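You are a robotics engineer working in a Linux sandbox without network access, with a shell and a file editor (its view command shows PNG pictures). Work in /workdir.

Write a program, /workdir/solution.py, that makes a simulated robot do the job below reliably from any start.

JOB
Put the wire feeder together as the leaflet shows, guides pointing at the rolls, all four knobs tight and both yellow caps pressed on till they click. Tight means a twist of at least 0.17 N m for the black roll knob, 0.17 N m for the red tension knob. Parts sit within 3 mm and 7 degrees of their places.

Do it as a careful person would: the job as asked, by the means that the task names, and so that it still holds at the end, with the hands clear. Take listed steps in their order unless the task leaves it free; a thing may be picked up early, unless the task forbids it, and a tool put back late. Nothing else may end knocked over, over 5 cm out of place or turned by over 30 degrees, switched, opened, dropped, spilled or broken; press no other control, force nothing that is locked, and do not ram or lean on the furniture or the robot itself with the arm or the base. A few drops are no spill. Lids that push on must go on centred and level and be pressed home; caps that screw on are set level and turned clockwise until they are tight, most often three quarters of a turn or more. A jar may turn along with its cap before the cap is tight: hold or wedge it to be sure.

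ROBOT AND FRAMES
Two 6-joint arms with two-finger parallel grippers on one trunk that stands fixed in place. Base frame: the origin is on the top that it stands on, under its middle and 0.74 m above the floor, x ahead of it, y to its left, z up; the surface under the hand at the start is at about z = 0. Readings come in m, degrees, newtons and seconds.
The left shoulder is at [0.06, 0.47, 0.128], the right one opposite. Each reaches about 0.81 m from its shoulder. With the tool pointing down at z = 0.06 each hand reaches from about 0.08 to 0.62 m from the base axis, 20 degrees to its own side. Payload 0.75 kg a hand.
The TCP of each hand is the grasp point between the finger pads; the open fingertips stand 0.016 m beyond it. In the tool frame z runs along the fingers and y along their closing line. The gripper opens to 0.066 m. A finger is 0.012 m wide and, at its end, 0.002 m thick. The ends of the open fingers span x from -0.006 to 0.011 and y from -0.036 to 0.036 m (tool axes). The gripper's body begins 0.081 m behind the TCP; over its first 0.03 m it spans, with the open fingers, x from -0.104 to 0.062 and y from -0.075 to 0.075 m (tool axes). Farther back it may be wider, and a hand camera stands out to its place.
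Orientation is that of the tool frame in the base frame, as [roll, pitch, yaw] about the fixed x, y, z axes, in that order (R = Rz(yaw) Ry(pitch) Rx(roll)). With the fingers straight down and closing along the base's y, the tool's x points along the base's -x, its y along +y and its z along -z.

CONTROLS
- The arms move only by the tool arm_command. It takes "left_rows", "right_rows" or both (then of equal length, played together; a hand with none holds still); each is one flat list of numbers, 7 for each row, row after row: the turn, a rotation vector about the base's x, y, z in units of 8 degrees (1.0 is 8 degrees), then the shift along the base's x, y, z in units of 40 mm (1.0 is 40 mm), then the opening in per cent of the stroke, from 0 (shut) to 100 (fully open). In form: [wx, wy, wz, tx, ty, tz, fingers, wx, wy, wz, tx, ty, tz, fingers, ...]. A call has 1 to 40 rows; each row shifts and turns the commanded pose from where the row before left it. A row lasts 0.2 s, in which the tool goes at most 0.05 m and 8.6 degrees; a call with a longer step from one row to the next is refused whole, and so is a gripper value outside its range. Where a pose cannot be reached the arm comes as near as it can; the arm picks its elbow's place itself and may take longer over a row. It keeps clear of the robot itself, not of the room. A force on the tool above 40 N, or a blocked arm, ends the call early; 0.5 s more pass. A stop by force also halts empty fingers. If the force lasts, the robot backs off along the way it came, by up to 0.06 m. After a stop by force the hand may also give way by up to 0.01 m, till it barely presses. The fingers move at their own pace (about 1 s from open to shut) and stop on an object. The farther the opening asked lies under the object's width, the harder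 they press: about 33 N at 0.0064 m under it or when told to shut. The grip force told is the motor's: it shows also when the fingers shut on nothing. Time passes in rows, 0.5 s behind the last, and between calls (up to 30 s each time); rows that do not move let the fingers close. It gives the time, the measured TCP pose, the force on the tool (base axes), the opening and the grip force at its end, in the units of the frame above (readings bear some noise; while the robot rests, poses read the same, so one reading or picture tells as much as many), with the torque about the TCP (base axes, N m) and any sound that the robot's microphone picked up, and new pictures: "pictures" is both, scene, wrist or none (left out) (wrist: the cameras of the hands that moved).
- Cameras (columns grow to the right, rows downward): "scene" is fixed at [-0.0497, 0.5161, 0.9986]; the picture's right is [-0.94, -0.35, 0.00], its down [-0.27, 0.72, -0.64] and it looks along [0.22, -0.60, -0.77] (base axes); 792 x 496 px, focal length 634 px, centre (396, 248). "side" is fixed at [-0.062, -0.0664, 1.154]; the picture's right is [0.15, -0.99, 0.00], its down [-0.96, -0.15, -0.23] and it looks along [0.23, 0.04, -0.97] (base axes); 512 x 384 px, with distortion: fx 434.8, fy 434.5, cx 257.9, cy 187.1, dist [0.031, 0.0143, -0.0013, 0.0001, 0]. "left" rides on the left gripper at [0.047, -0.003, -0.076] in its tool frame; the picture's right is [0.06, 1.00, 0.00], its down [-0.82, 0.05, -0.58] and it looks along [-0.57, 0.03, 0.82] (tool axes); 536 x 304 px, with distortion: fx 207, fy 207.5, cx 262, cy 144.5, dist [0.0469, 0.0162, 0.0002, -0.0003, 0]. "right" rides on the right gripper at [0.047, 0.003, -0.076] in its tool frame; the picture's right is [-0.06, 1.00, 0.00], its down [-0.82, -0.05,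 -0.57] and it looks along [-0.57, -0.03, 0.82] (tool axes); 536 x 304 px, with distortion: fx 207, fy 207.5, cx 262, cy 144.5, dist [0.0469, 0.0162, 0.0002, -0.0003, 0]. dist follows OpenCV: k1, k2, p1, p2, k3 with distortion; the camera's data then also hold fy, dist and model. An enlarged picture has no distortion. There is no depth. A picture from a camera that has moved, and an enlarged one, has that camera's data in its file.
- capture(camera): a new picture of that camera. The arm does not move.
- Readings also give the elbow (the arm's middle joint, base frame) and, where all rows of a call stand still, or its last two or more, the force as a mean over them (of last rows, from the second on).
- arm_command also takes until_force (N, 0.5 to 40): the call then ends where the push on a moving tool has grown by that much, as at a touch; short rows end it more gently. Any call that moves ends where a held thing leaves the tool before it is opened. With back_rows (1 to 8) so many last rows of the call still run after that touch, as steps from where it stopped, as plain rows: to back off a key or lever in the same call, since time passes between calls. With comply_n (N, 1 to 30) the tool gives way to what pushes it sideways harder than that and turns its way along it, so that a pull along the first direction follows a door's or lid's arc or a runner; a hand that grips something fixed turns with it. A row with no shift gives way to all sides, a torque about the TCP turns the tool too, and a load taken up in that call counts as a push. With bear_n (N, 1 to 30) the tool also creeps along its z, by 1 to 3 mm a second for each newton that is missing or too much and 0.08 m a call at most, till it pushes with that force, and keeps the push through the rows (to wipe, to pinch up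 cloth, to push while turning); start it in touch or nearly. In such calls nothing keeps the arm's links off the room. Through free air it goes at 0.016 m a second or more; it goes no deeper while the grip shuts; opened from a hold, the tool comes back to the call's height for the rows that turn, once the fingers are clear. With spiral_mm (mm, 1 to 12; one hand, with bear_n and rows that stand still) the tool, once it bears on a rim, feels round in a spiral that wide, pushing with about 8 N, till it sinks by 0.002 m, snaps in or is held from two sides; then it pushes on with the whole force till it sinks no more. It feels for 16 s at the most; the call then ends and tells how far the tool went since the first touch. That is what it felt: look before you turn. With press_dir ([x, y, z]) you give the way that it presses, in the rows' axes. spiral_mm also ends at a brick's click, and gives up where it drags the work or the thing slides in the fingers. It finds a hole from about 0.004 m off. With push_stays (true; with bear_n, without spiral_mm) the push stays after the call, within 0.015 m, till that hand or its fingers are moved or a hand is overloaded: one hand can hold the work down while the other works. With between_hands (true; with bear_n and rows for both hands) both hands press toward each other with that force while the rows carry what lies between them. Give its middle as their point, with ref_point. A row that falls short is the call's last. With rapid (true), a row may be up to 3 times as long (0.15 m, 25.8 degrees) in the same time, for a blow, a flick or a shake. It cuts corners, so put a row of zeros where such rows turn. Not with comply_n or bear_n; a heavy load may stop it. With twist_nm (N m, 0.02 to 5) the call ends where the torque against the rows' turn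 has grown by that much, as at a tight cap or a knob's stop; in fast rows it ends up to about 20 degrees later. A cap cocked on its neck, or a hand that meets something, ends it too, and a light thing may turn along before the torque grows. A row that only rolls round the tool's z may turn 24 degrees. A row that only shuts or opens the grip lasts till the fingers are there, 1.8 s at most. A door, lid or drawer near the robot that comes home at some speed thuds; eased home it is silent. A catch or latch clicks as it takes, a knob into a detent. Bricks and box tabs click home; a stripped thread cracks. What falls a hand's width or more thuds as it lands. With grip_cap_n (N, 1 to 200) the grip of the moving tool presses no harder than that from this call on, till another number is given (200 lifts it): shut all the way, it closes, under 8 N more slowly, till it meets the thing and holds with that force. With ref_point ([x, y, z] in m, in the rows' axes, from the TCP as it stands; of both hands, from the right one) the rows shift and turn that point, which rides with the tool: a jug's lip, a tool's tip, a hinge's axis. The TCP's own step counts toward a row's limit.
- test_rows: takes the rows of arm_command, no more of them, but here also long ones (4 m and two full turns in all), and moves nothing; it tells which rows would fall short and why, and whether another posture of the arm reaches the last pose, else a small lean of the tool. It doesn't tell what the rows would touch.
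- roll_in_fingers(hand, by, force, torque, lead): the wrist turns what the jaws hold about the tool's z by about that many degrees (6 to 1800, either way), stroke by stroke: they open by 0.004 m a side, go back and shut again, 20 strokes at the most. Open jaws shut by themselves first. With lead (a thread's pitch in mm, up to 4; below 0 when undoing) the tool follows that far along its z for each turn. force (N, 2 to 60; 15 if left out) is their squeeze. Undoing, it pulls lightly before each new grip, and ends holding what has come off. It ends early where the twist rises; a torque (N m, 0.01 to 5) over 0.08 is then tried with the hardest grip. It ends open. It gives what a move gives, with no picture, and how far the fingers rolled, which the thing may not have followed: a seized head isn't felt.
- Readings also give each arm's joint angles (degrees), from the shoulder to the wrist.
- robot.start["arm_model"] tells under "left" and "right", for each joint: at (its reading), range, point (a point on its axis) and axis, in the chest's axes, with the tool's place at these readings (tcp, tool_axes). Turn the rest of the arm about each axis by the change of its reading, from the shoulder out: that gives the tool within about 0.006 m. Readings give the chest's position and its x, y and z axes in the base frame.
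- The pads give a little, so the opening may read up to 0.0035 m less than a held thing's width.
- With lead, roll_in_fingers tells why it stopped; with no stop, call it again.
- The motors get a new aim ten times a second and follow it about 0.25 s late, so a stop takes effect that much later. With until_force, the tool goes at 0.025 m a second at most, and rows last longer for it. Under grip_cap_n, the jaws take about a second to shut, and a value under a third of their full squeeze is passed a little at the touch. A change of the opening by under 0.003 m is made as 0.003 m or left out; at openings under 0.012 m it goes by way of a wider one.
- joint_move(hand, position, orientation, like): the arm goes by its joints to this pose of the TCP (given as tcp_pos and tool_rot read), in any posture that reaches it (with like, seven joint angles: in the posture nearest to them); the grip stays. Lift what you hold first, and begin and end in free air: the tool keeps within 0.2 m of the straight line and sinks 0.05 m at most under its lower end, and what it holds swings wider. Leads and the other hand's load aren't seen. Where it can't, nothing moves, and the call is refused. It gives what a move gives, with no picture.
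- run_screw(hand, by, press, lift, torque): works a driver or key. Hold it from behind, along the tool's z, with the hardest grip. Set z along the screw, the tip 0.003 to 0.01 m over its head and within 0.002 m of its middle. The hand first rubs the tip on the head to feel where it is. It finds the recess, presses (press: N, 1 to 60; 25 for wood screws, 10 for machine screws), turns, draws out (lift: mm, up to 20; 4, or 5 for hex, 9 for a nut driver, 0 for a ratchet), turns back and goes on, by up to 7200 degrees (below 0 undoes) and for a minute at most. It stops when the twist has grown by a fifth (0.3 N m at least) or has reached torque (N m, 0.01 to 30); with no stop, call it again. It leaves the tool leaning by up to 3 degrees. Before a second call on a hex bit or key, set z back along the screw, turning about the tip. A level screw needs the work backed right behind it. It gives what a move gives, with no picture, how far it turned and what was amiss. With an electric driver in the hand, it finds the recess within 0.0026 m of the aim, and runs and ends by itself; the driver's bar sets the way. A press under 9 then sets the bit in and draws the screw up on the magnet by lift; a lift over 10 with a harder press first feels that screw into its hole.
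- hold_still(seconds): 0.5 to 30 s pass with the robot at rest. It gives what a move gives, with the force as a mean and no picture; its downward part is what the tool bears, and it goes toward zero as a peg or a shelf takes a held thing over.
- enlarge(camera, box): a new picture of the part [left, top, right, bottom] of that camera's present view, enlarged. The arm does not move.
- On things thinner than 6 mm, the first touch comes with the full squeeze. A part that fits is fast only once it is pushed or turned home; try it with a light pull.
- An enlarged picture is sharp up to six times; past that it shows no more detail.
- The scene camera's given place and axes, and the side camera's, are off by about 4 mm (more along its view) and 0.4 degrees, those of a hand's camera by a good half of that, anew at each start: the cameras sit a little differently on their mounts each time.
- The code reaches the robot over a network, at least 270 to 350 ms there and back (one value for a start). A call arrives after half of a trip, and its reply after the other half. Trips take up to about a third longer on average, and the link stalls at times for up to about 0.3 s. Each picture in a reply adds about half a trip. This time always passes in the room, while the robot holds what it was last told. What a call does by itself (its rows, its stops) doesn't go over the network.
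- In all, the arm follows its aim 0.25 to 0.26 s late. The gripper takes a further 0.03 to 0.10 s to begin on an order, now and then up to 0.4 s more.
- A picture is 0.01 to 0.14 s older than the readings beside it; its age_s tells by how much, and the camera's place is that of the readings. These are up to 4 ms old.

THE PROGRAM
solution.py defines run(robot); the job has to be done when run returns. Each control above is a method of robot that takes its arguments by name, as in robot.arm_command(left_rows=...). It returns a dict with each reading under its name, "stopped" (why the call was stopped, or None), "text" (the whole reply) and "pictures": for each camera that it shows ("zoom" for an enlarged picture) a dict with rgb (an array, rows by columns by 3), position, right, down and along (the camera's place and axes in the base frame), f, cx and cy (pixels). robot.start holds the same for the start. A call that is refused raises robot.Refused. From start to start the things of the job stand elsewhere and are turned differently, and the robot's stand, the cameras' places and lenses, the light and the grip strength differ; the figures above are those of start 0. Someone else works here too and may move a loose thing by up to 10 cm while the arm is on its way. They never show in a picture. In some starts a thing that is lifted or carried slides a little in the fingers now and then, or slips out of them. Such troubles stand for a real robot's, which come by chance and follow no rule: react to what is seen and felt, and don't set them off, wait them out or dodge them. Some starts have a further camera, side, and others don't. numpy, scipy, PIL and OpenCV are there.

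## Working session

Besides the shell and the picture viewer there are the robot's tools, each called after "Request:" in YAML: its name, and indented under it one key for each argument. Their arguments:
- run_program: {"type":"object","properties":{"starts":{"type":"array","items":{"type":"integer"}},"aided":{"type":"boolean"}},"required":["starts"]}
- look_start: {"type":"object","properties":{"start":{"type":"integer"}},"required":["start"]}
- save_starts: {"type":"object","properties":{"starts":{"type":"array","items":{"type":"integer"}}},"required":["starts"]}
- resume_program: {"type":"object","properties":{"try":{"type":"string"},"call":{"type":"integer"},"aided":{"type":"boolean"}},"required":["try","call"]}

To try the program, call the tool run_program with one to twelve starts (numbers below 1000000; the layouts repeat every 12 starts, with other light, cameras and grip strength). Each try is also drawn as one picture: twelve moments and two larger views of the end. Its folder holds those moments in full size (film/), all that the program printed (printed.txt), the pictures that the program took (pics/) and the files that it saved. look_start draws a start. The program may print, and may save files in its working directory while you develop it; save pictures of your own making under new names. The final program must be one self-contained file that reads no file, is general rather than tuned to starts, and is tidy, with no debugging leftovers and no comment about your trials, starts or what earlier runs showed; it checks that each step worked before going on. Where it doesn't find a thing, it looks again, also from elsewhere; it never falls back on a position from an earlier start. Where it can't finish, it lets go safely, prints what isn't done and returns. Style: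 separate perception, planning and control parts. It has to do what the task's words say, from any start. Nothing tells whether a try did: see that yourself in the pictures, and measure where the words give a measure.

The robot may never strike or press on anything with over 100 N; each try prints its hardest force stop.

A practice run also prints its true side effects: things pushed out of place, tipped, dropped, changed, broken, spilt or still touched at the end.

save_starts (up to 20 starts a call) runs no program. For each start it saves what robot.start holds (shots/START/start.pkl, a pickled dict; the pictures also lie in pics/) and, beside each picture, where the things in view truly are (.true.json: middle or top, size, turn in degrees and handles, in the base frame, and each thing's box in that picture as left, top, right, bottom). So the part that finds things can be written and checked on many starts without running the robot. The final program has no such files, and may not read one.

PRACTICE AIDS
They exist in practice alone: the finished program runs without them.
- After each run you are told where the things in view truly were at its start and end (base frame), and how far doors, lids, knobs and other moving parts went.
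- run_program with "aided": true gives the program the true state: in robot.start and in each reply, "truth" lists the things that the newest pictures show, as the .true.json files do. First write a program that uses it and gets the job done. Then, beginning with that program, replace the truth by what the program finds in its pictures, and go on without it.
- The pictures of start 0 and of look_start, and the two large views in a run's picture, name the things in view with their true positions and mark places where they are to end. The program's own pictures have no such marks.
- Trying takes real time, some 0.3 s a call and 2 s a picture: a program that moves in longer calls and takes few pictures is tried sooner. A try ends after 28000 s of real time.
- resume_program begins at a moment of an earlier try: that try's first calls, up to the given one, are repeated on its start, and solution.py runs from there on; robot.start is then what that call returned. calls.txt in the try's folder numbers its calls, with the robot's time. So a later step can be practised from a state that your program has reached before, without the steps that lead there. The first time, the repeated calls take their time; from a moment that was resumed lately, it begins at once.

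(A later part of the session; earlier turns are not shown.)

```bash
cd /workdir && cat src/70_job.py
```

```text
# =============================================================================
# Control: the job
# =============================================================================

class Fitter:
    """Carries out the leaflet's steps in their order, looking, feeling and listening as it goes."""

    TIGHT = 0.17

    def __init__(self, hand):
        self.hand, self.arm, self.bench, self.planner = hand, hand.arm, hand.bench, hand.planner
        self.done = set()
        self.goes, self.strokes = Counter(), Counter()

    def open_steps(self):
        return [step for step in LEAFLET_STEPS if step not in self.done]

    # ---- putting parts on their seats

    def off_seat(self, step):
        """How far the held part is from its seat: aside, and above."""
        offset = (self.hand.tool() @ self.hand.held.pose)[:3, 3] - self.bench.seat(step)[:3, 3]
        print(f"   t={self.arm.reply['t']} off seat", offset / MM, 'tilt', round(tilt_of(self.hand.tool() @ self.hand.held.pose) / DEG, 1), 'F', self.arm.reading('ft_force'))  #D
        return np.linalg.norm(offset[:2]), offset[2]

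    def is_down(self, step):
        aside, above = self.off_seat(step)
        return aside < 4 * MM and above < step.rest + 2.2 * MM

    def bear(self, *push, **options):
        self.arm.bear(*push, **options)
        self.hand.check_hold()

    def sink(self, step):
        """Bears down lightly for as long as the part goes down."""
        before, above = np.inf, self.off_seat(step)[1]
        for _ in range(8):
            if above < step.rest + MM or (above > before - 1.5 * MM and self.arm.load > 4.5):
                return
            self.bear(5, 5 + int((above - step.rest) / (3 * MM)))
            before, above = above, self.off_seat(step)[1]

    def feel_in(self, step, stage):
        """Seeks the fit for a part that bears on a rim: in a spiral, or by turning it to and fro."""
        print('   FEEL', stage)  #D
        partly_in = self.off_seat(step)[1] < step.entry - 3.5 * MM
        if step.kind.period and (stage == 1) != partly_in:
            self.bear(4, 0, np.repeat((1, -1, -1, 1), 4)[:, None] * np.r_[Z * DEG, 0, 0, 0])
            self.sink(step)
        else:
            self.bear(6, 2, spiral_mm=4)

    def insert(self, step):
        """Brings the held part over its seat and works it down; tells whether the grasp allowed that."""
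        hand = self.hand
        for _ in range(4):
            placement = self.planner.placement(step, hand.held.pose, self.arm.angles)
            if placement is None:
                return False

            def over_seat(height):
                return shifted(self.bench.seat(step) @ placement[1] @ inverse(hand.held.pose), (step.entry + height) * Z)

            hand.travel(self.planner.posture(over_seat(34 * MM)))
            hand.look()
            if self.planner.placement(step, hand.held.pose, self.arm.angles) is None:
                return False
            self.arm.sounds.clear()
            hand.lower_to(over_seat(3 * MM), 1.8 * MM, 12 * MM)
            self.sink(step)
            for stage in range(3):
                if self.is_down(step):
                    break
                self.feel_in(step, stage)
            if step.fastening != 'snap' or not self.is_down(step):
                hand.look()
            if self.is_down(step):
                return True
            hand.go(over_seat(40 * MM), 0.3)
        raise Setback('the part does not go down onto its seat')

    def clicked(self):
        """Whether the last thing heard of a cap was its click, not the pop with which it comes off."""
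        heard = ' '.join(self.arm.sounds)
        return max(heard.rfind('snap'), heard.rfind('click')) > heard.rfind('pop')

    def press_home(self):
        """Presses the held cap down till it clicks."""
        for force in (14, 22, 30):
            if not self.clicked():
                self.bear(force, 10)
        if not self.clicked():
            raise Setback('the cap did not click')

    def place(self, step):
        """Fetches a part and puts it on its seat, by way of a new grasp where the first doesn't fit there."""
        for _ in range(5):
            if not self.hand.held:
                self.hand.pick_up(step)
            if self.hand.grasp.firm and self.insert(step):
                if step.fastening == 'snap':
                    self.press_home()
                self.bench.fitted.append(step)
                return
            self.hand.set_down()
        raise Setback('the part cannot be taken up in a way that fits')

    # ---- screwing knobs down

    def over_knob(self, step):
        """The tool's pose, with the wrist rolled as it is, that has a knob on its thread amid the pads, whose edges would squeeze it out."""
        height = max(0.0, step.rest - (1 + self.strokes[step]) * MM) + step.kind.grips[0][0][2] + PINCH[2] + 1.5 * MM
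        return upright(self.bench.seat(step)[:3, 3] + height * Z, heading(self.hand.tool()[:3, 0])) @ FINGERS_DOWN @ frame(-PAD_MIDDLE)

    def centre_on_knob(self, step, tolerance, rise=0.0):
        pose = shifted(self.over_knob(step), rise * Z)
        for _ in range(3):
            if np.linalg.norm(step_between(pose, self.hand.tool()) * (0.05, 0.05, 0, 1, 1, 0.5)) > tolerance:
                self.hand.go(pose, 0.3)

    def check_knob(self, step):
        if not self.arm.grips(step.kind.grips[0][2]):
            raise Setback('the knob is not between the fingers')

    def regrip_knob(self, step, roll, force):
        """Lets go of the knob, rolls the wrist to an angle with the fingers raised clear of the guides, and grips again."""
        self.arm.open(step.kind.grips[0][2] + 20 * MM)
        self.centre_on_knob(step, 3 * MM, 9 * MM)
        self.arm.roll(roll - self.arm.angles[5])
        self.centre_on_knob(step, 1.5 * MM)
        self.arm.shut(force)
        self.check_knob(step)

    def turn_knob(self, step, angle, **options):
        """Turns the gripped knob about its own axis; gives why the turn stopped, if it did."""
        pivot = (self.bench.seat(step)[:3, 3] - self.hand.tool()[:3, 3]) * (1, 1, 0)
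        stopped = self.arm.roll(angle, ref_point=pivot.tolist(), **options)
        self.check_knob(step)
        return stopped

    def tighten(self, step):
        """Turns a knob slowly with the full grip; tells whether the twist rose until it was tight.

        The reading bears noise and the wrist's friction, so it has to pass TIGHT by as much as the grip can give.
        """
        self.regrip_knob(step, -60 * DEG, 200)
        twists, enough = [], self.TIGHT + np.interp(self.arm.reading('grip_force'), (20, 26), (0.09, 0.14))
        while len(twists) < 20 and (len(twists) < 4 or max(twists[-3:]) > 0.12):
            self.turn_knob(step, 4 * DEG)
            twists.append(self.arm.twist)
            if len(twists) > 1 and np.mean(twists[-2:]) > enough:
                print('   tight', self.strokes[step], [float(t) for t in twists])  #D
                return True
        print('   not tight', [float(t) for t in twists])  #D
        return False

    def screw_down(self, step):
        """Runs a knob down its thread with a light grip, pressing on it at first, and tightens it."""
        arm, hand = self.arm, self.hand
        if not hand.held:
            hand.travel(self.planner.inspections(step, arm.angles)[0], step.kind.grips[0][2] + 20 * MM)
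            hand.lower_to(self.over_knob(step), 3 * MM, 28 * MM)
        hand.held = None
        for _ in range(14):
            self.regrip_knob(step, -163 * DEG, 15)
            push = {'bear_n': 4} if self.strokes[step] < 2 else {'sink': MM}
            binds = self.turn_knob(step, 325 * DEG, twist_nm=0.15, **push) or arm.twist > 0.13
            print(f"   t={arm.reply['t']} stroke", round(arm.angles[5] / DEG), arm.twist, arm.opening, arm.load)  #D
            if binds and self.strokes[step] < 2:
                print('   COCKED')  #D
                arm.shut()
                self.turn_knob(step, -163 * DEG - arm.angles[5])
                continue
            self.strokes[step] += 1
            if binds and self.tighten(step):
                return
        raise Setback('the knob does not get tight')

    # ---- checking

    def sits_right(self, step, seen):
        off = step_between(self.bench.seat(step), seen.pose)
        return seen.contrast > 0.1 and seen.likeness > 0.75 and np.linalg.norm(off[:3]) < 6 * DEG and off[5] < step.rest + 3 * MM

    def unseat(self, step, seen):
        """Opens a step again; its part counts as a loose one, where it was seen or wherever it is found."""
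        print('  UNSEAT', step, seen and (seen.contrast, seen.support))  #D
        self.bench.fitted.remove(step)
        self.done.discard(step)
        del self.strokes[step]
        if seen and seen.contrast > 0.3:
            self.bench.loose.append(Part(step.kind, upright(seen.pose[:3, 3], heading(seen.pose[:3, 0]))))
        else:
            self.bench.upset.add(step.kind)
            self.hand.lost_at = self.bench.seat(step)[:3, 3] * (1, 1, 0)

    def inspect(self, step):
        """Looks at a seat from close by, from several sides if need be; opens the step again if its part is amiss."""
        seen = None
        print('  INSPECT', step)  #D
        for posture in self.planner.inspections(step, self.arm.angles)[:3]:
            self.hand.travel(posture, FULL_OPENING)
            seen = self.bench.see_seated(self.hand.look(), step) or seen
            if seen and self.sits_right(step, seen):
                return
        self.unseat(step, seen)

    def confirm(self, steps):
        """Checks the parts of these steps, and any other in view that no knob or cap holds down."""
        for step in self.bench.fitted[::-1]:
            if not any(other.holds_down(step) for other in self.bench.fitted) and (step in steps or not step.fastening):
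                seen = self.bench.see_seated(self.hand.view, step)
                if (seen and not self.sits_right(step, seen)) or (not seen and step in steps):
                    self.inspect(step)

    # ---- the whole

    def take_stock(self, step):
        """After a setback: finds out whether a part that was let go of at its seat is on it."""
        lost_at = self.hand.lost_at
        if lost_at is not None and step not in self.bench.fitted and np.hypot(*(self.bench.seat(step)[:3, 3] - lost_at)[:2]) < 40 * MM:
            self.bench.fitted.append(step)
        if step in self.bench.fitted:
            self.hand.lost_at = None
            self.inspect(step)

    def carry_out(self, step):
        """One go at a step, from finding the part to checking it on its seat. Every second go begins with an empty hand."""
        print('=====', step, 'call', len(self.arm.robot.log) - 1)  #D
        self.goes[step] += 1
        if self.hand.held and self.goes[step] % 2 == 0:
            self.hand.start_afresh()
        self.take_stock(step)
        if step not in self.bench.fitted:
            self.place(step)
        if step.fastening == 'thread':
            self.screw_down(step)
        self.hand.let_go()
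        if step.fastening == 'snap' and not self.clicked():
            self.unseat(step, self.bench.see_seated(self.hand.view, step))
            raise Setback('the cap is not fast')
        self.done.add(step)
        self.confirm([step])

    def assemble(self):
        self.hand.persist('finding the feeder', self.hand.survey)
        for _ in range(2 * len(LEAFLET_STEPS)):
            step = self.open_steps()[0]
            self.hand.persist(step, self.carry_out, step)
            if not self.open_steps():
                print('===== last check call', len(self.arm.robot.log) - 1)  #D
                self.hand.persist('the last check', self.confirm, LEAFLET_STEPS)
            if not self.open_steps():
                return


def run(robot):
    hand = Hand(robot, 'right', helper=Hand(robot, 'left'))
    fitter = Fitter(hand)
    global FITTER; FITTER = fitter  #D
    try:
        fitter.assemble()
    except Setback as setback:
        print(f'Giving up: {setback}.')
    hand.withdraw()
    left = fitter.open_steps()
    print('Not done: ' + ', '.join(map(str, left)) if left else 'The feeder is assembled.')
```

```bash
cd /workdir && cat src/65_handling.py
```

```text
# =============================================================================
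# Control: looking, fetching and putting down
# =============================================================================

class Hand:
    """A hand with its camera: it checks each move, and knows what it holds. A helper passes it what it can't get at."""

    def __init__(self, robot, side, helper=None):
        self.arm, self.helper = Arm(robot, side), helper
        pictures = robot.start['pictures']
        self.first_shot = (pictures[side], self.arm.angles, self.arm.opening)
        self.view = View(pictures[side])
        self.fixed_views = [View(pictures[name]) for name in ('scene', 'side') if name in pictures]
        self.calibration = Calibration(self.arm.chain, inverse(self.arm.chain.pose(self.arm.angles)) @ self.view.pose)
        self.bench = Bench(self.calibration)
        self.planner = Planner(self.bench)
        self.held = self.grasp = self.lost_at = None
        self.times_helped = Counter()

    def tool(self):
        return self.calibration.tool(self.arm.angles)

    # ---- looking

    def look(self):
        """Takes a picture with the hand camera and learns from it about the held part or the loose ones."""
        picture = self.arm.picture()
        self.view = self.bench.take_in(picture, self.arm.angles, self.arm.opening, self.held)
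        if self.held:
            self.bench.see_held(picture, self.arm.opening, self.held)
        else:
            self.bench.scan(self.view)
        return self.view

    def find_feeder(self):
        """The rough pose of the feeder's plate, looked for from more places if need be."""
        views = [*self.fixed_views, self.view]
        for posture in self.planner.lookouts():
            plate = find_plate(views)
            if plate is not None:
                return plate
            self.travel(posture)
            views.append(View(self.arm.picture()))
        raise Setback('the feeder is nowhere to be seen')

    def get_bearings(self):
        """Looks at the plate from several sides to learn the arm's errors; notes the leaflets and parts in view."""
        arm, bench, shots = self.arm, self.bench, []
        print('  plate', self.calibration.plate()[:3, 3] / MM, heading(self.calibration.plate()[:3, 0]) / DEG)  #D
        for pose in self.planner.bearings():
            posture = self.planner.posture(pose)
            if posture is not None:
                self.travel(posture, FULL_OPENING)
                shots.append((arm.picture(), arm.angles, arm.opening))
                self.calibration.see_fingers(View(shots[-1][0]), arm.opening)
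                self.view = bench.take_in(*shots[-1], least_support=0.6)
        views = bench.gauge(shots)
        if sum(view.misfit < Calibration.NO_FIT for view in views) < 3:
            raise Setback('the feeder is not where it seemed to be')
        own_views = [*views, bench.take_in(*self.first_shot, least_support=1.0)]
        bench.leaflets = find_leaflets(own_views + self.fixed_views, [3.0] * len(own_views) + [0.3] * len(self.fixed_views))
        for self.view in views:
            bench.scan(self.view)

    def survey(self):
        self.helper.withdraw()
        self.calibration.begin(self.find_feeder())
        self.get_bearings()
        self.search(self.bench.missing())

    def search(self, kinds, near=None, looks=12):
        """Looks over the table, or around a given place, until no part of these kinds is missing."""
        interest = 1.0 / (1 + 10 * self.bench.times_seen) if near is None else np.exp(-np.linalg.norm(TABLE_GRID - near, axis=1) / 0.06)
        interest = interest * self.bench.open_table()
        viewpoints = self.planner.viewpoints()
        for _ in range(looks):
            if not set(kinds) & set(self.bench.missing()):
                return
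            print('  search', [k.name for k in self.bench.missing()])  #D
            self.travel(self.planner.best_viewpoint(self.view, viewpoints, interest, self.arm.angles), FULL_OPENING)
            interest = interest * (1 - 0.9 * self.bench.table_in(self.look()))

    # ---- moving

    def move(self, path, pace=1.0, **options):
        stopped = self.arm.follow(path, pace, **options)
        self.check_hold()
        if stopped:
            raise Setback(stopped)

    def check_hold(self):
        """Makes sure that the held part is still between the fingers as it was taken."""
        if not self.held or (self.arm.grips(self.grasp.width) and not self.arm.stopped):
            return
        self.arm.shut()
        if self.arm.grips(self.grasp.width):
            return
        self.bench.upset.add(self.held.kind)
        if self.arm.opening > 2 * MM:
            self.grasp.width, self.grasp.firm = self.arm.opening + MM, False
            raise Setback('the part has shifted in the fingers')
        self.held, self.lost_at = None, self.tool()[:3, 3] * (1, 1, 0)
        raise Setback('the part has slipped out of the fingers')

    def travel(self, posture, opening=None):
        """Goes to a posture over whatever is in the way, the fingers taking a new opening as it goes."""
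        if posture is None:
            raise Setback('a pose is out of reach')
        if opening:
            self.arm.set_opening(opening)
        self.move(self.planner.route(self.arm.angles, posture, max(opening or 0, self.arm.opening), self.held)[0])

    def go(self, pose, pace, **options):
        """A short, straight move; gives how far the tool ends from the pose."""
        posture = self.calibration.angles_for(pose, self.arm.angles)
        if posture is None:
            raise Setback('a pose is out of reach')
        self.move([posture], pace, **options)
        miss = step_between(pose, self.tool())  #D
        print(f"   t={self.arm.reply['t']} miss", miss[:3] / DEG, miss[3:] / MM, 'F', self.arm.reading('ft_force'))  #D
        return self.tool()[:3, 3] - pose[:3, 3]

    def rise(self, height):
        self.go(self.planner.above(self.tool(), height), 0.4)

    def lower_to(self, pose, tolerance, last_leg):
        """Comes down to a pose in stages, each making up for where the soft joints left the one before."""
        for again in range(3):
            if again:
                self.go(self.planner.above(pose, last_leg + 20 * MM), 0.4)
            if np.hypot(*self.go(self.planner.above(pose, last_leg), 0.25)[:2]) > 3.5 * MM:
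                self.go(self.planner.above(pose, last_leg - 3 * MM), 0.12)
            miss = self.go(pose, 0.12, until_force=20)
            if miss[2] > 2 * MM and self.arm.load < 9:
                miss = self.go(pose, 0.12, until_force=20)
            if miss[2] > 4 * MM and self.arm.load > 9:
                raise Setback('something is in the way')
            if np.hypot(*miss[:2]) < tolerance and miss[2] < 5 * MM:
                break
        return miss

    def recover(self):
        """After a setback: draws the hand up and takes a fresh look."""
        if not self.held:
            self.arm.open(self.arm.opening + 10 * MM * (self.arm.aperture == 0))
        if self.tool()[2, 3] < 0.14:
            try:
                self.rise(50 * MM)
            except Setback:
                toward_the_open = unit(self.calibration.plate()[:3, 3] + 0.2 * Z - self.tool()[:3, 3])
                self.go(shifted(self.tool(), 50 * MM * toward_the_open), 0.4)
        if not self.held:
            self.arm.open(FULL_OPENING)
        self.look()

    def persist(self, name, action, *arguments, tries=8):
        """Tries an action until it goes through without a setback."""
        for again in range(tries):
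            try:
                if again:
                    self.recover()
                return action(*arguments)
            except Setback as setback:
                print(f'{name}: {setback}')
                print('  SETBACK at call', len(self.arm.robot.log) - 1)  #D
        raise Setback(f'{name} went wrong too often')

    @contextmanager
    def attempt(self, tool, kind):
        """If what is tried with a part at a pose of the tool goes wrong, that pose is shunned, and the part may have tipped."""
        try:
            yield
        except Setback:
            self.planner.shunned.append(tool)
            self.bench.upset.add(kind)
            raise

    # ---- fetching

    def can_be_helped(self, step):
        """Whether there is a helper that hasn't failed at this step time and again."""
        return self.helper is not None and self.times_helped[step] < 2

    def distance_to(self, part):
        return np.linalg.norm(part.middle - self.arm.chain.shoulder)

    def get_help(self, step, near=None):
        """Stands back while the helper finds a part for the step and moves it to where this hand can take it."""
        print('  HELP', near, 'call', len(self.arm.robot.log) - 1)  #D
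        helper = self.helper
        self.times_helped[step] += 1
        self.withdraw()
        helper.bench.learn_from(self.bench)
        helper.calibration.begin(self.calibration.plate())
        self.lost_at = helper.lost_at = near
        try:
            helper.persist('finding the feeder', helper.get_bearings, tries=2)
            self.lost_at = helper.persist(step, helper.pass_on, step, self.planner, tries=4)
        finally:
            helper.withdraw()

    def pass_on(self, step, taker):
        """Moves a part for the step to where another arm, given by its planner, can take it; gives that place."""
        if not self.held:
            self.pick_up(step)
        self.set_down(taker)
        return self.tool()[:3, 3] * (1, 1, 0)

    def choose(self, step):
        """The part that is best to take for a step, and the grasp for it; one that lies on the feeder comes first."""
        for looks in (10, 20):
            near, self.lost_at = self.lost_at, None
            self.search([step.kind], near, looks)
            grasps = {part: self.planner.grasp_for(part, step, self.arm.angles) for part in self.bench.parts_of(step.kind)}
            costs = {part: grasp.cost - 100 * (part.level > 10 * MM) if grasp else np.inf for part, grasp in grasps.items()}
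            for part in sorted(costs, key=costs.get):
                passed = (costs[part] > Planner.AWKWARD and self.can_be_helped(step)
                          and self.helper.distance_to(part) < self.distance_to(part))
                if grasps[part] and not passed:
                    return part, grasps[part]
                print('  NO GRASP', part.middle / MM, tilt_of(part.pose) / DEG, costs[part])  #D
                self.bench.loose.remove(part)
                if passed:
                    self.get_help(step, part.middle * (1, 1, 0))
                    return self.choose(step)
        if step.kind in self.bench.upset and self.can_be_helped(step):
            self.get_help(step)
            return self.choose(step)
        self.bench.upset.add(step.kind)
        raise Setback('no such part was found where the hand can take it')

    def reach_for(self, step):
        """Brings the hand over a part for the step and measures it anew: gives the part, and the grasp for it."""
        for _ in range(6):
            part, grasp = self.choose(step)
            with self.attempt(grasp.tool, part.kind):
                self.travel(grasp.hover, grasp.opening)
            planned_at, part.distance = part.pose, np.inf
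            self.look()
            seen_at = min((part.pose @ spin for spin in part.kind.spins), key=lambda pose: np.linalg.norm(pose - planned_at))
            if part.distance == np.inf or part not in self.bench.loose:
                print('  GONE' if part not in self.bench.loose else '  UNSEEN')  #D
                self.lost_at = planned_at[:3, 3] * (1, 1, 0)
                self.planner.shunned.append(grasp.tool)
                self.bench.loose = [other for other in self.bench.loose if other is not part]
            elif np.abs(step_between(planned_at, seen_at) * (0.05, 0.05, 0.05, 1, 1, 1)).max() < 6 * MM:
                grasp.tool = seen_at @ inverse(planned_at) @ grasp.tool
                return part, grasp
        raise Setback('the part does not stay where it was seen')

    def pick_up(self, step):
        """Takes hold of a part for the step and lifts it."""
        part, grasp = self.reach_for(step)
        print('  grasp', grasp.tool[:3, 3] / MM, 'lean', round(180 - tilt_of(grasp.tool) / DEG), 'q', grasp.hover / DEG, 'open', grasp.opening / MM, 'cost', round(grasp.cost, 2))  #D
        with self.attempt(grasp.tool, part.kind):
            miss = self.lower_to(grasp.tool, 2.5 * MM, 22 * MM)
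            if max(np.hypot(*miss[:2]), miss[2]) > 5 * MM:
                raise Setback('the fingers did not get down beside the part')
            if self.arm.load > 10:
                self.rise(2 * MM)
            self.arm.shut()
            print('   width', self.arm.opening / MM, self.arm.reading('grip_force'))  #D
            if not self.arm.grips(grasp.width):
                raise Setback('the fingers did not close on the part')
        aside = self.planner.way_out(part)
        self.bench.loose.remove(part)
        self.held, self.grasp = replace(part, pose=shifted(grasp.hold, (inverse(self.tool()) @ grasp.tool)[:3, 3] * (1, 0, 1))), grasp
        if aside is not None:
            print('  ASIDE', aside / MM)  #D
            self.go(shifted(self.tool(), aside + 3 * MM * Z), 0.12)
        self.rise(self.planner.HOVER)
        self.look()

    def let_go(self, gap=5 * MM):
        """Opens the fingers a little, draws them up without brushing the part, and looks down on it."""
        holding, self.held = self.tool(), None
        self.arm.open(self.arm.opening + MM + 2 * gap)
        self.go(self.planner.above(holding, 55 * MM), 0.35)
        self.arm.open(FULL_OPENING)
        self.look()

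    def set_down(self, taker=None):
        """Stands the held part on a free spot of the table, for its own arm or another to take."""
        spot = self.planner.set_down(self.held, self.grasp.width, self.arm.angles, taker or self.planner)
        if spot is None:
            raise Setback('there is no free spot to set the part down')
        print('  set down at', spot[:3, 3] / MM, tilt_of(spot) / DEG)  #D
        with self.attempt(spot @ inverse(self.held.pose), self.held.kind):
            self.travel(self.planner.posture(self.planner.above(spot @ inverse(self.held.pose), self.planner.HOVER)))
            self.look()
            self.lower_to(shifted(spot @ inverse(self.held.pose), 4 * MM * Z), 6 * MM, 15 * MM)
        self.arm.bear(4, 5)
        place = (self.tool() @ self.held.pose)[:3, 3]
        print('   down', (place - spot[:3, 3]) / MM)  #D
        self.bench.loose.append(replace(self.held, pose=shifted(spot, (place - spot[:3, 3]) * (1, 1, 0)), distance=np.inf))
        self.let_go(10 * MM)

    def start_afresh(self):
        """Puts the held part down and takes new bearings, as either may have been misjudged."""
        print('  AFRESH')  #D
        self.bench.upset.add(self.held.kind)
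        self.set_down()
        self.get_bearings()

    def withdraw(self):
        """Puts down what it still holds, if need be right where it is, and parks high over the table."""
        if self.held:
            with suppress(Setback):
                self.set_down()
        with suppress(Setback):
            if self.held:
                self.arm.bear(4, 30)
            if self.arm.aperture == 0:
                self.let_go()
            if self.tool()[2, 3] < 0.18:
                self.travel(self.planner.posture(self.planner.above(self.tool(), 0.2 - self.tool()[2, 3])), FULL_OPENING)
        with suppress(Setback):
            self.travel(self.planner.parking(), FULL_OPENING)
```

```bash
cd /workdir && cat src/45_bench.py; cat src/60_arm.py
```

```text
# =============================================================================
# Perception: what stands on the bench
# =============================================================================

class Bench:
    """What is known of the things on the table; it learns from each picture of the hand camera."""

    def __init__(self, calibration):
        self.calibration = calibration
        self.leaflets = []
        self.loose = []
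        self.fitted = []
        self.upset = set()
        self.times_seen = np.zeros(len(TABLE_GRID))
        self.times_bare = np.zeros(len(TABLE_GRID))

    def learn_from(self, other):
        """Takes over what the other hand knows of the bench, but for the loose parts, which each hand has to see itself."""
        self.leaflets, self.fitted, self.upset, self.loose = other.leaflets, other.fitted, other.upset, []
        self.times_seen, self.times_bare = other.times_seen, other.times_bare

    def seat(self, step):
        return self.calibration.plate() @ step.seat

    def solids(self, but=()):
        """Everything that is in the way of the hand or of the view, as (shape, pose)."""
        fixed = [(PLATE, self.calibration.plate()), (TRUNK, frame()), (ARM_BASE, frame(self.calibration.chain.shoulder * (1, 1, 0)))]
        return (fixed + [(LEAFLET, pose) for pose in self.leaflets]
                + [(step.kind.shape, self.seat(step)) for step in self.fitted if step not in but]
                + [(part.kind.shape, part.pose) for part in self.loose if part not in but])

    def screens(self, view, but=(), margin=1.5 * MM):
        return [(shape, inverse(view.pose) @ pose, margin) for shape, pose in self.solids(but)]

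    def needed(self):
        return [step.kind for step in LEAFLET_STEPS if step not in self.fitted]

    def parts_of(self, kind):
        """The likeliest loose parts of a kind, no more of them than the job still needs."""
        return sorted((part for part in self.loose if part.kind is kind), key=lambda part: -part.likeness)[:self.needed().count(kind)]

    def missing(self):
        """The kinds of which fewer parts are known than the job still needs."""
        return [kind for kind in dict.fromkeys(self.needed()) if len(self.parts_of(kind)) < self.needed().count(kind)]

    def take_in(self, picture, angles, opening, held=None, least_support=0.44):
        """Turns a picture of the hand camera into a view with its true pose, learning from the plate in it."""
        calibration, view = self.calibration, View(picture)
        view.leave_out(finger_shapes(opening), calibration.mount())
        view.pose = calibration.tool(angles) @ calibration.mount()
        screens = self.screens(view)[1:]
        if held:
            screens.append((held.kind.shape, inverse(calibration.mount()) @ held.pose, 4 * MM))
        view.misfit = calibration.see_plate(view, angles, screens, least_support)
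        view.pose = calibration.tool(angles) @ calibration.mount()
        view.marks = Colours(view).marks
        return view

    def gauge(self, shots):
        """Settles the calibration by shots of the plate, each (picture, angles, opening), and gives their views.

        One wrong fit misleads all later ones. So where the shots disagree with what has been learnt,
        it is learnt afresh with each of them first in turn, and what fits them best is kept.
        """
        calibration, outcomes = self.calibration, []
        for again in range(len(shots) + 1):
            if again:
                calibration.begin(calibration.first_plate)
                for picture, angles, opening in shots[again - 1:] + shots[:again - 1]:
                    calibration.see_fingers(View(picture), opening)
                    self.take_in(picture, angles, opening)
            views = [self.take_in(*shot) for shot in shots]
            outcomes.append((sum(view.misfit for view in views), views, dict(vars(calibration))))
            print('  GAUGE' if again else '# gauge', again, [round(float(view.misfit), 1) for view in views])  #D
            if outcomes[-1][0] < 7 * len(shots):
                break
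        _, views, learnt = min(outcomes, key=lambda outcome: outcome[0])
        vars(calibration).update(learnt)
        return views

    def see_held(self, picture, opening, held):
        """Measures how a part sits in the fingers, where it may slide along the pads and turn between them."""
        mount, view = self.calibration.mount(), View(picture)
        yaw = 0.01 if not held.kind.period else 3 if held.kind is ROLL else 0.4
        doubt = about_point(scatter((0.4, 4, yaw), (2, 0.3, 2)), held.pose[:3, 3] - PINCH)
        fit = locate(view, held.kind.shape, inverse(mount) @ held.pose, in_axes(doubt, mount[:3, :3].T),
                     [(finger_shapes(opening), inverse(mount), 0.3 * MM)], 30)
        moved = step_between(held.pose, mount @ fit.pose)  #D
        print('   held', round(fit.support, 2), fit.count, moved[:3] / DEG, moved[3:] / MM)  #D
        held.pose = mount @ fit.pose

    def see_seated(self, view, step):
        """The part that should be on a step's seat as a view shows it, or None if the view can't tell."""
        kind, to_camera, screens = step.kind, inverse(view.pose), self.screens(view, [step], 0)
        expected = to_camera @ self.seat(step)
        if np.linalg.norm(expected[:3, 3]) > 0.22 or len(EdgeSet(view, kind.shape, expected, screens)) < 90:
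            return None
        doubt = in_axes(scatter((2, 2, 3 if kind.period else 0.01), (0.7, 0.7, 3)), to_camera[:3, :3])
        fit = locate(view, kind.shape, expected, doubt, screens)
        for amiss in [frame((step.rest or step.entry) * Z)] + [upright((0, 0, 0), np.pi)] * (kind.period > np.pi):
            other = locate(view, kind.shape, expected @ amiss, doubt, screens)
            if other.support > fit.support + 0.08 and other.count > 0.7 * fit.count:
                fit = other
        part = Part(kind, view.pose @ fit.pose, support=fit.support)
        middle = carry(self.seat(step), kind.shape.middle)
        patch = Patch(view, view.marks[kind.colour], middle, kind.shape.radius, PLATE_HEIGHT, self.solids(but=[step]))
        part.share, part.contrast = patch.judge(kind, part.pose)
        found = step_between(self.seat(step), part.pose)  #D
        print('   seated', step, '|', round(fit.support, 2), fit.count, found[:3] / DEG, found[3:] / MM, round(part.share, 2), round(part.contrast, 2))  #D
        return part

    def table_in(self, view):
        """How well a view shows each point of the table's grid (0 to 1)."""
        eye, points = view.pose[:3, 3], TABLE_GRID + 5 * MM * Z
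        shown = view.shows(view.pixels_of_base(points), 12)
        shown[shown] = ~hidden_by(self.solids(), eye, points[shown], 3 * MM)
        return shown * ramp(np.linalg.norm(points - eye, axis=1), 0.45, 0.3)

    def open_table(self):
        """Which points of the table's grid lie clear of everything known."""
        return np.min([shape.clearance(carry(inverse(pose), TABLE_GRID + 5 * MM * Z)) for shape, pose in self.solids()], axis=0) > 0

    def bare_table(self):
        """Which points of the table's grid lie well inside what was seen to be bare table."""
        doubtful = TABLE_GRID[self.times_bare <= 0.6 * self.times_seen + 0.1]
        inside = (np.abs(TABLE_GRID - TABLE_GRID.mean(axis=0)) < np.ptp(TABLE_GRID, axis=0) / 2 - 0.04)[:, :2].all(axis=1)
        return inside & (cKDTree(doubtful).query(TABLE_GRID)[0] > 0.032)

    def rests(self, kind):
        return kind.rests if kind in self.upset else kind.rests[:1]

    def _see_again(self, view, mark, part):
        """Measures a loose part anew where a view shows it better than any before, and forgets it if it isn't there."""
        ahead, solids = carry(inverse(view.pose), part.middle), self.solids(but=[part])
        if np.linalg.norm(ahead) > 0.42 or unit(ahead)[2] < 0.55:
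            return
        patch = Patch(view, mark, part.middle, part.kind.shape.radius, part.level, solids)
        seen = Part(part.kind, part.pose, patch.distance, *patch.judge(part.kind, part.pose))
        better = seen.sharpness > 1.1 * part.sharpness
        if seen.share > 0.45 and (better or seen.contrast < 0.25):
            found = match_part(view, mark, part.kind, np.r_[part.middle[:2], part.level], self.rests(part.kind), solids, part.pose)
            print('   again', part.kind.name, *np.round([found.distance, found.share, found.contrast, found.support], 2), (found.middle - part.middle) / MM)  #D
            if (found.likeness > 0.95 and found.support > 0.3) or (found.contrast > 0.15 and found.support > 0.6):
                vars(part).update(vars(found))
            elif seen.share > 0.65:
                print('   FORGET', part.kind.name, part.middle / MM)  #D
                self.loose.remove(part)

    def scan(self, view):
        """Brings the list of loose parts up to date with what a view shows.

        A part that stands out poorly may be a piece of another, and gives way to one that explains its place better.
        """
        eye, marks, shown = view.pose[:3, 3], view.marks, self.table_in(view)
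        self.times_seen += shown
        self.times_bare += shown * view.values(marks['wood'], TABLE_GRID)
        for part in list(self.loose):
            self._see_again(view, marks[part.kind.colour], part)

        def covers(part, other):
            return hidden_by([(part.kind.shape, part.pose)], eye, 2 * other.middle[None] - eye, 0)[0]

        wanted = {kind: self.rests(kind) for kind in self.needed()}
        doubtful = [part for part in self.loose if part.contrast < 0.7]
        spotted = spot_parts(view, marks, wanted, self.solids(but=doubtful), self.calibration.plate())
        for part in sorted(spotted, key=lambda part: -part.merit):
            rivals = [other for other in self.loose if covers(part, other) or covers(other, part)]
            if (part.share > 0.7 and part.likeness > 1.08 and part.support > 0.37
                    and all(other in doubtful and other.kind is not part.kind and other.merit < part.merit for other in rivals)):
                print('   NEW', part.kind.name, *np.round([part.distance, part.share, part.contrast, part.support], 2), part.middle / MM, round(tilt_of(part.pose) / DEG))  #D
                if rivals: print('   OUSTS', [(other.kind.name, other.middle / MM) for other in rivals], part.kind.name)  #D
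                self.loose = [other for other in self.loose if other not in rivals] + [part]
# =============================================================================
# Control: the arm
# =============================================================================

class Setback(Exception):
    """A move didn't work out; the step is taken up again after a fresh look."""


class Arm:
    """Moves one arm and its fingers, and keeps its latest readings.

    Every move counts from where the arm is measured to be, which takes out its sag. A joint trails
    its command by its SLACK, so one that changes direction is given that much ahead.
    """

    ROW_TURN, ROW_ROLL, ROW_SHIFT = 8 * DEG, 23 * DEG, 40 * MM
    SLACK = np.array([0.12, 0.58, 0.45, 0.12, 0.2, 0.2]) * DEG
    STIFFNESS = 2.3 / MM
    STILL = np.zeros(6)

    def __init__(self, robot, side):
        self.robot, self.side = robot, side
        self.chain = Chain(robot.start, side)
        self.aperture = 100.0
        self.commanded_axis = None
        self.sounds = []
        self._take(robot.start)

    def _take(self, reply):
        self.reply = reply
        pose = frame(self.reading('tcp_pos'), Rotation.from_euler('xyz', self.reading('tool_rot') * DEG).as_matrix())
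        self.angles = self.chain.solve(pose, self.chain.angles(self.reading('joint angles')))[0]
        self.opening = float(self.reading('grip_width'))
        self.load, self.twist = self.reading('ft_force')[2], self.reading('ft_torque')[2]
        shortfall = reply.get(f'{self.side} hand out of reach, approached as far as the arm can', '')
        self.stopped = reply['stopped'] or (shortfall if 'would meet' in shortfall else None)
        if self.commanded_axis is None or self.stopped:
            self.commanded_axis, self.trailing = pose[:3, 2], np.zeros(6)
        if reply.get('heard'):
            self.sounds.append(str(reply['heard']))
        if reply.get('heard') or self.stopped: print('   >>', reply.get('heard'), '|', self.stopped)  #D

    def reading(self, name):
        return np.array(self.reply[f'{self.side}_{name}'], float)

    def picture(self):
        return self.robot.capture(camera=self.side)['pictures'][self.side]

    def send(self, steps, **options):
        """Plays steps of the tool (rotation vector and shift), one to a row; gives why it stopped, if it did."""
        steps = np.reshape(steps, (-1, 6))
        rows = np.c_[steps[:, :3] / self.ROW_TURN, steps[:, 3:] / self.ROW_SHIFT, np.full(len(steps), self.aperture)]
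        try:
            reply = self.robot.arm_command(**{f'{self.side}_rows': rows.ravel().tolist()}, **options)
        except self.robot.Refused as refusal:
            self.commanded_axis = self.chain.pose(self.angles)[:3, 2]
            raise Setback(f'a move was refused: {refusal}') from refusal
        for step in steps:
            self.commanded_axis = turn(step[:3]) @ self.commanded_axis
        self._take(reply)
        return self.stopped

    def follow(self, path, pace=1.0, **options):
        """Goes through a list of postures; gives why it stopped, if it did."""
        steps = []
        for start, end in zip([self.angles, *path], path):
            lead = np.clip(self.trailing + self.SLACK * (end - start) / (0.6 * DEG), -self.SLACK, self.SLACK) - self.trailing
            self.trailing += lead
            count, excess = 1, np.inf
            while excess > 1:
                poses = [self.chain.pose(angles) for angles in np.linspace(start, end, count + 1)]
                leg = np.array([step_between(*pair) for pair in zip(poses, poses[1:])])
                excess = max(np.linalg.norm(leg[:, :3], axis=1).max() / self.ROW_TURN,
                             np.linalg.norm(leg[:, 3:], axis=1).max() / (pace * self.ROW_SHIFT))
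                count = max(count + 1, int(count * excess))
            steps += [step_between(poses[0], self.chain.pose(start + lead)), *leg]
        steps.append(self.STILL)
        return next(filter(None, (self.send(steps[i:i + 40], **options) for i in range(0, len(steps), 40))), None)

    def roll(self, angle, sink=0.0, **options):
        """Turns the tool about its own axis, clockwise as seen from behind; gives why it stopped, if it did."""
        count = int(abs(angle) / self.ROW_ROLL) + 1
        return self.send([np.r_[self.commanded_axis * angle, -sink * Z] / count] * count, **options)

    def bear(self, force, rows, steps=(), **options):
        """Sinks for so many rows, until the tool bears down with this force, and keeps that up through the steps."""
        return self.send([self.STILL] * rows + list(steps), bear_n=force, press_dir=[0.0, 0.0, -1.0], **options)

    def set_opening(self, opening):
        """The opening that the fingers take during the next move."""
        self.aperture = float(np.clip(100 * opening / FULL_OPENING, 0, 100))

    def open(self, opening):
        """Opens the fingers; from a hold it first takes its push off them."""
        if self.aperture == 0:
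            if self.load > 6:
                self.send([np.r_[0, 0, 0, (self.load - 3) / self.STIFFNESS * Z] / 2] * 2)
            self.trailing = np.zeros(6)
        self.set_opening(opening)
        self.send([self.STILL])

    def shut(self, force=200):
        self.set_opening(0)
        self.send([self.STILL] * 2, grip_cap_n=force)

    def grips(self, width):
        return abs(self.opening + MM - width) < 4 * MM
```

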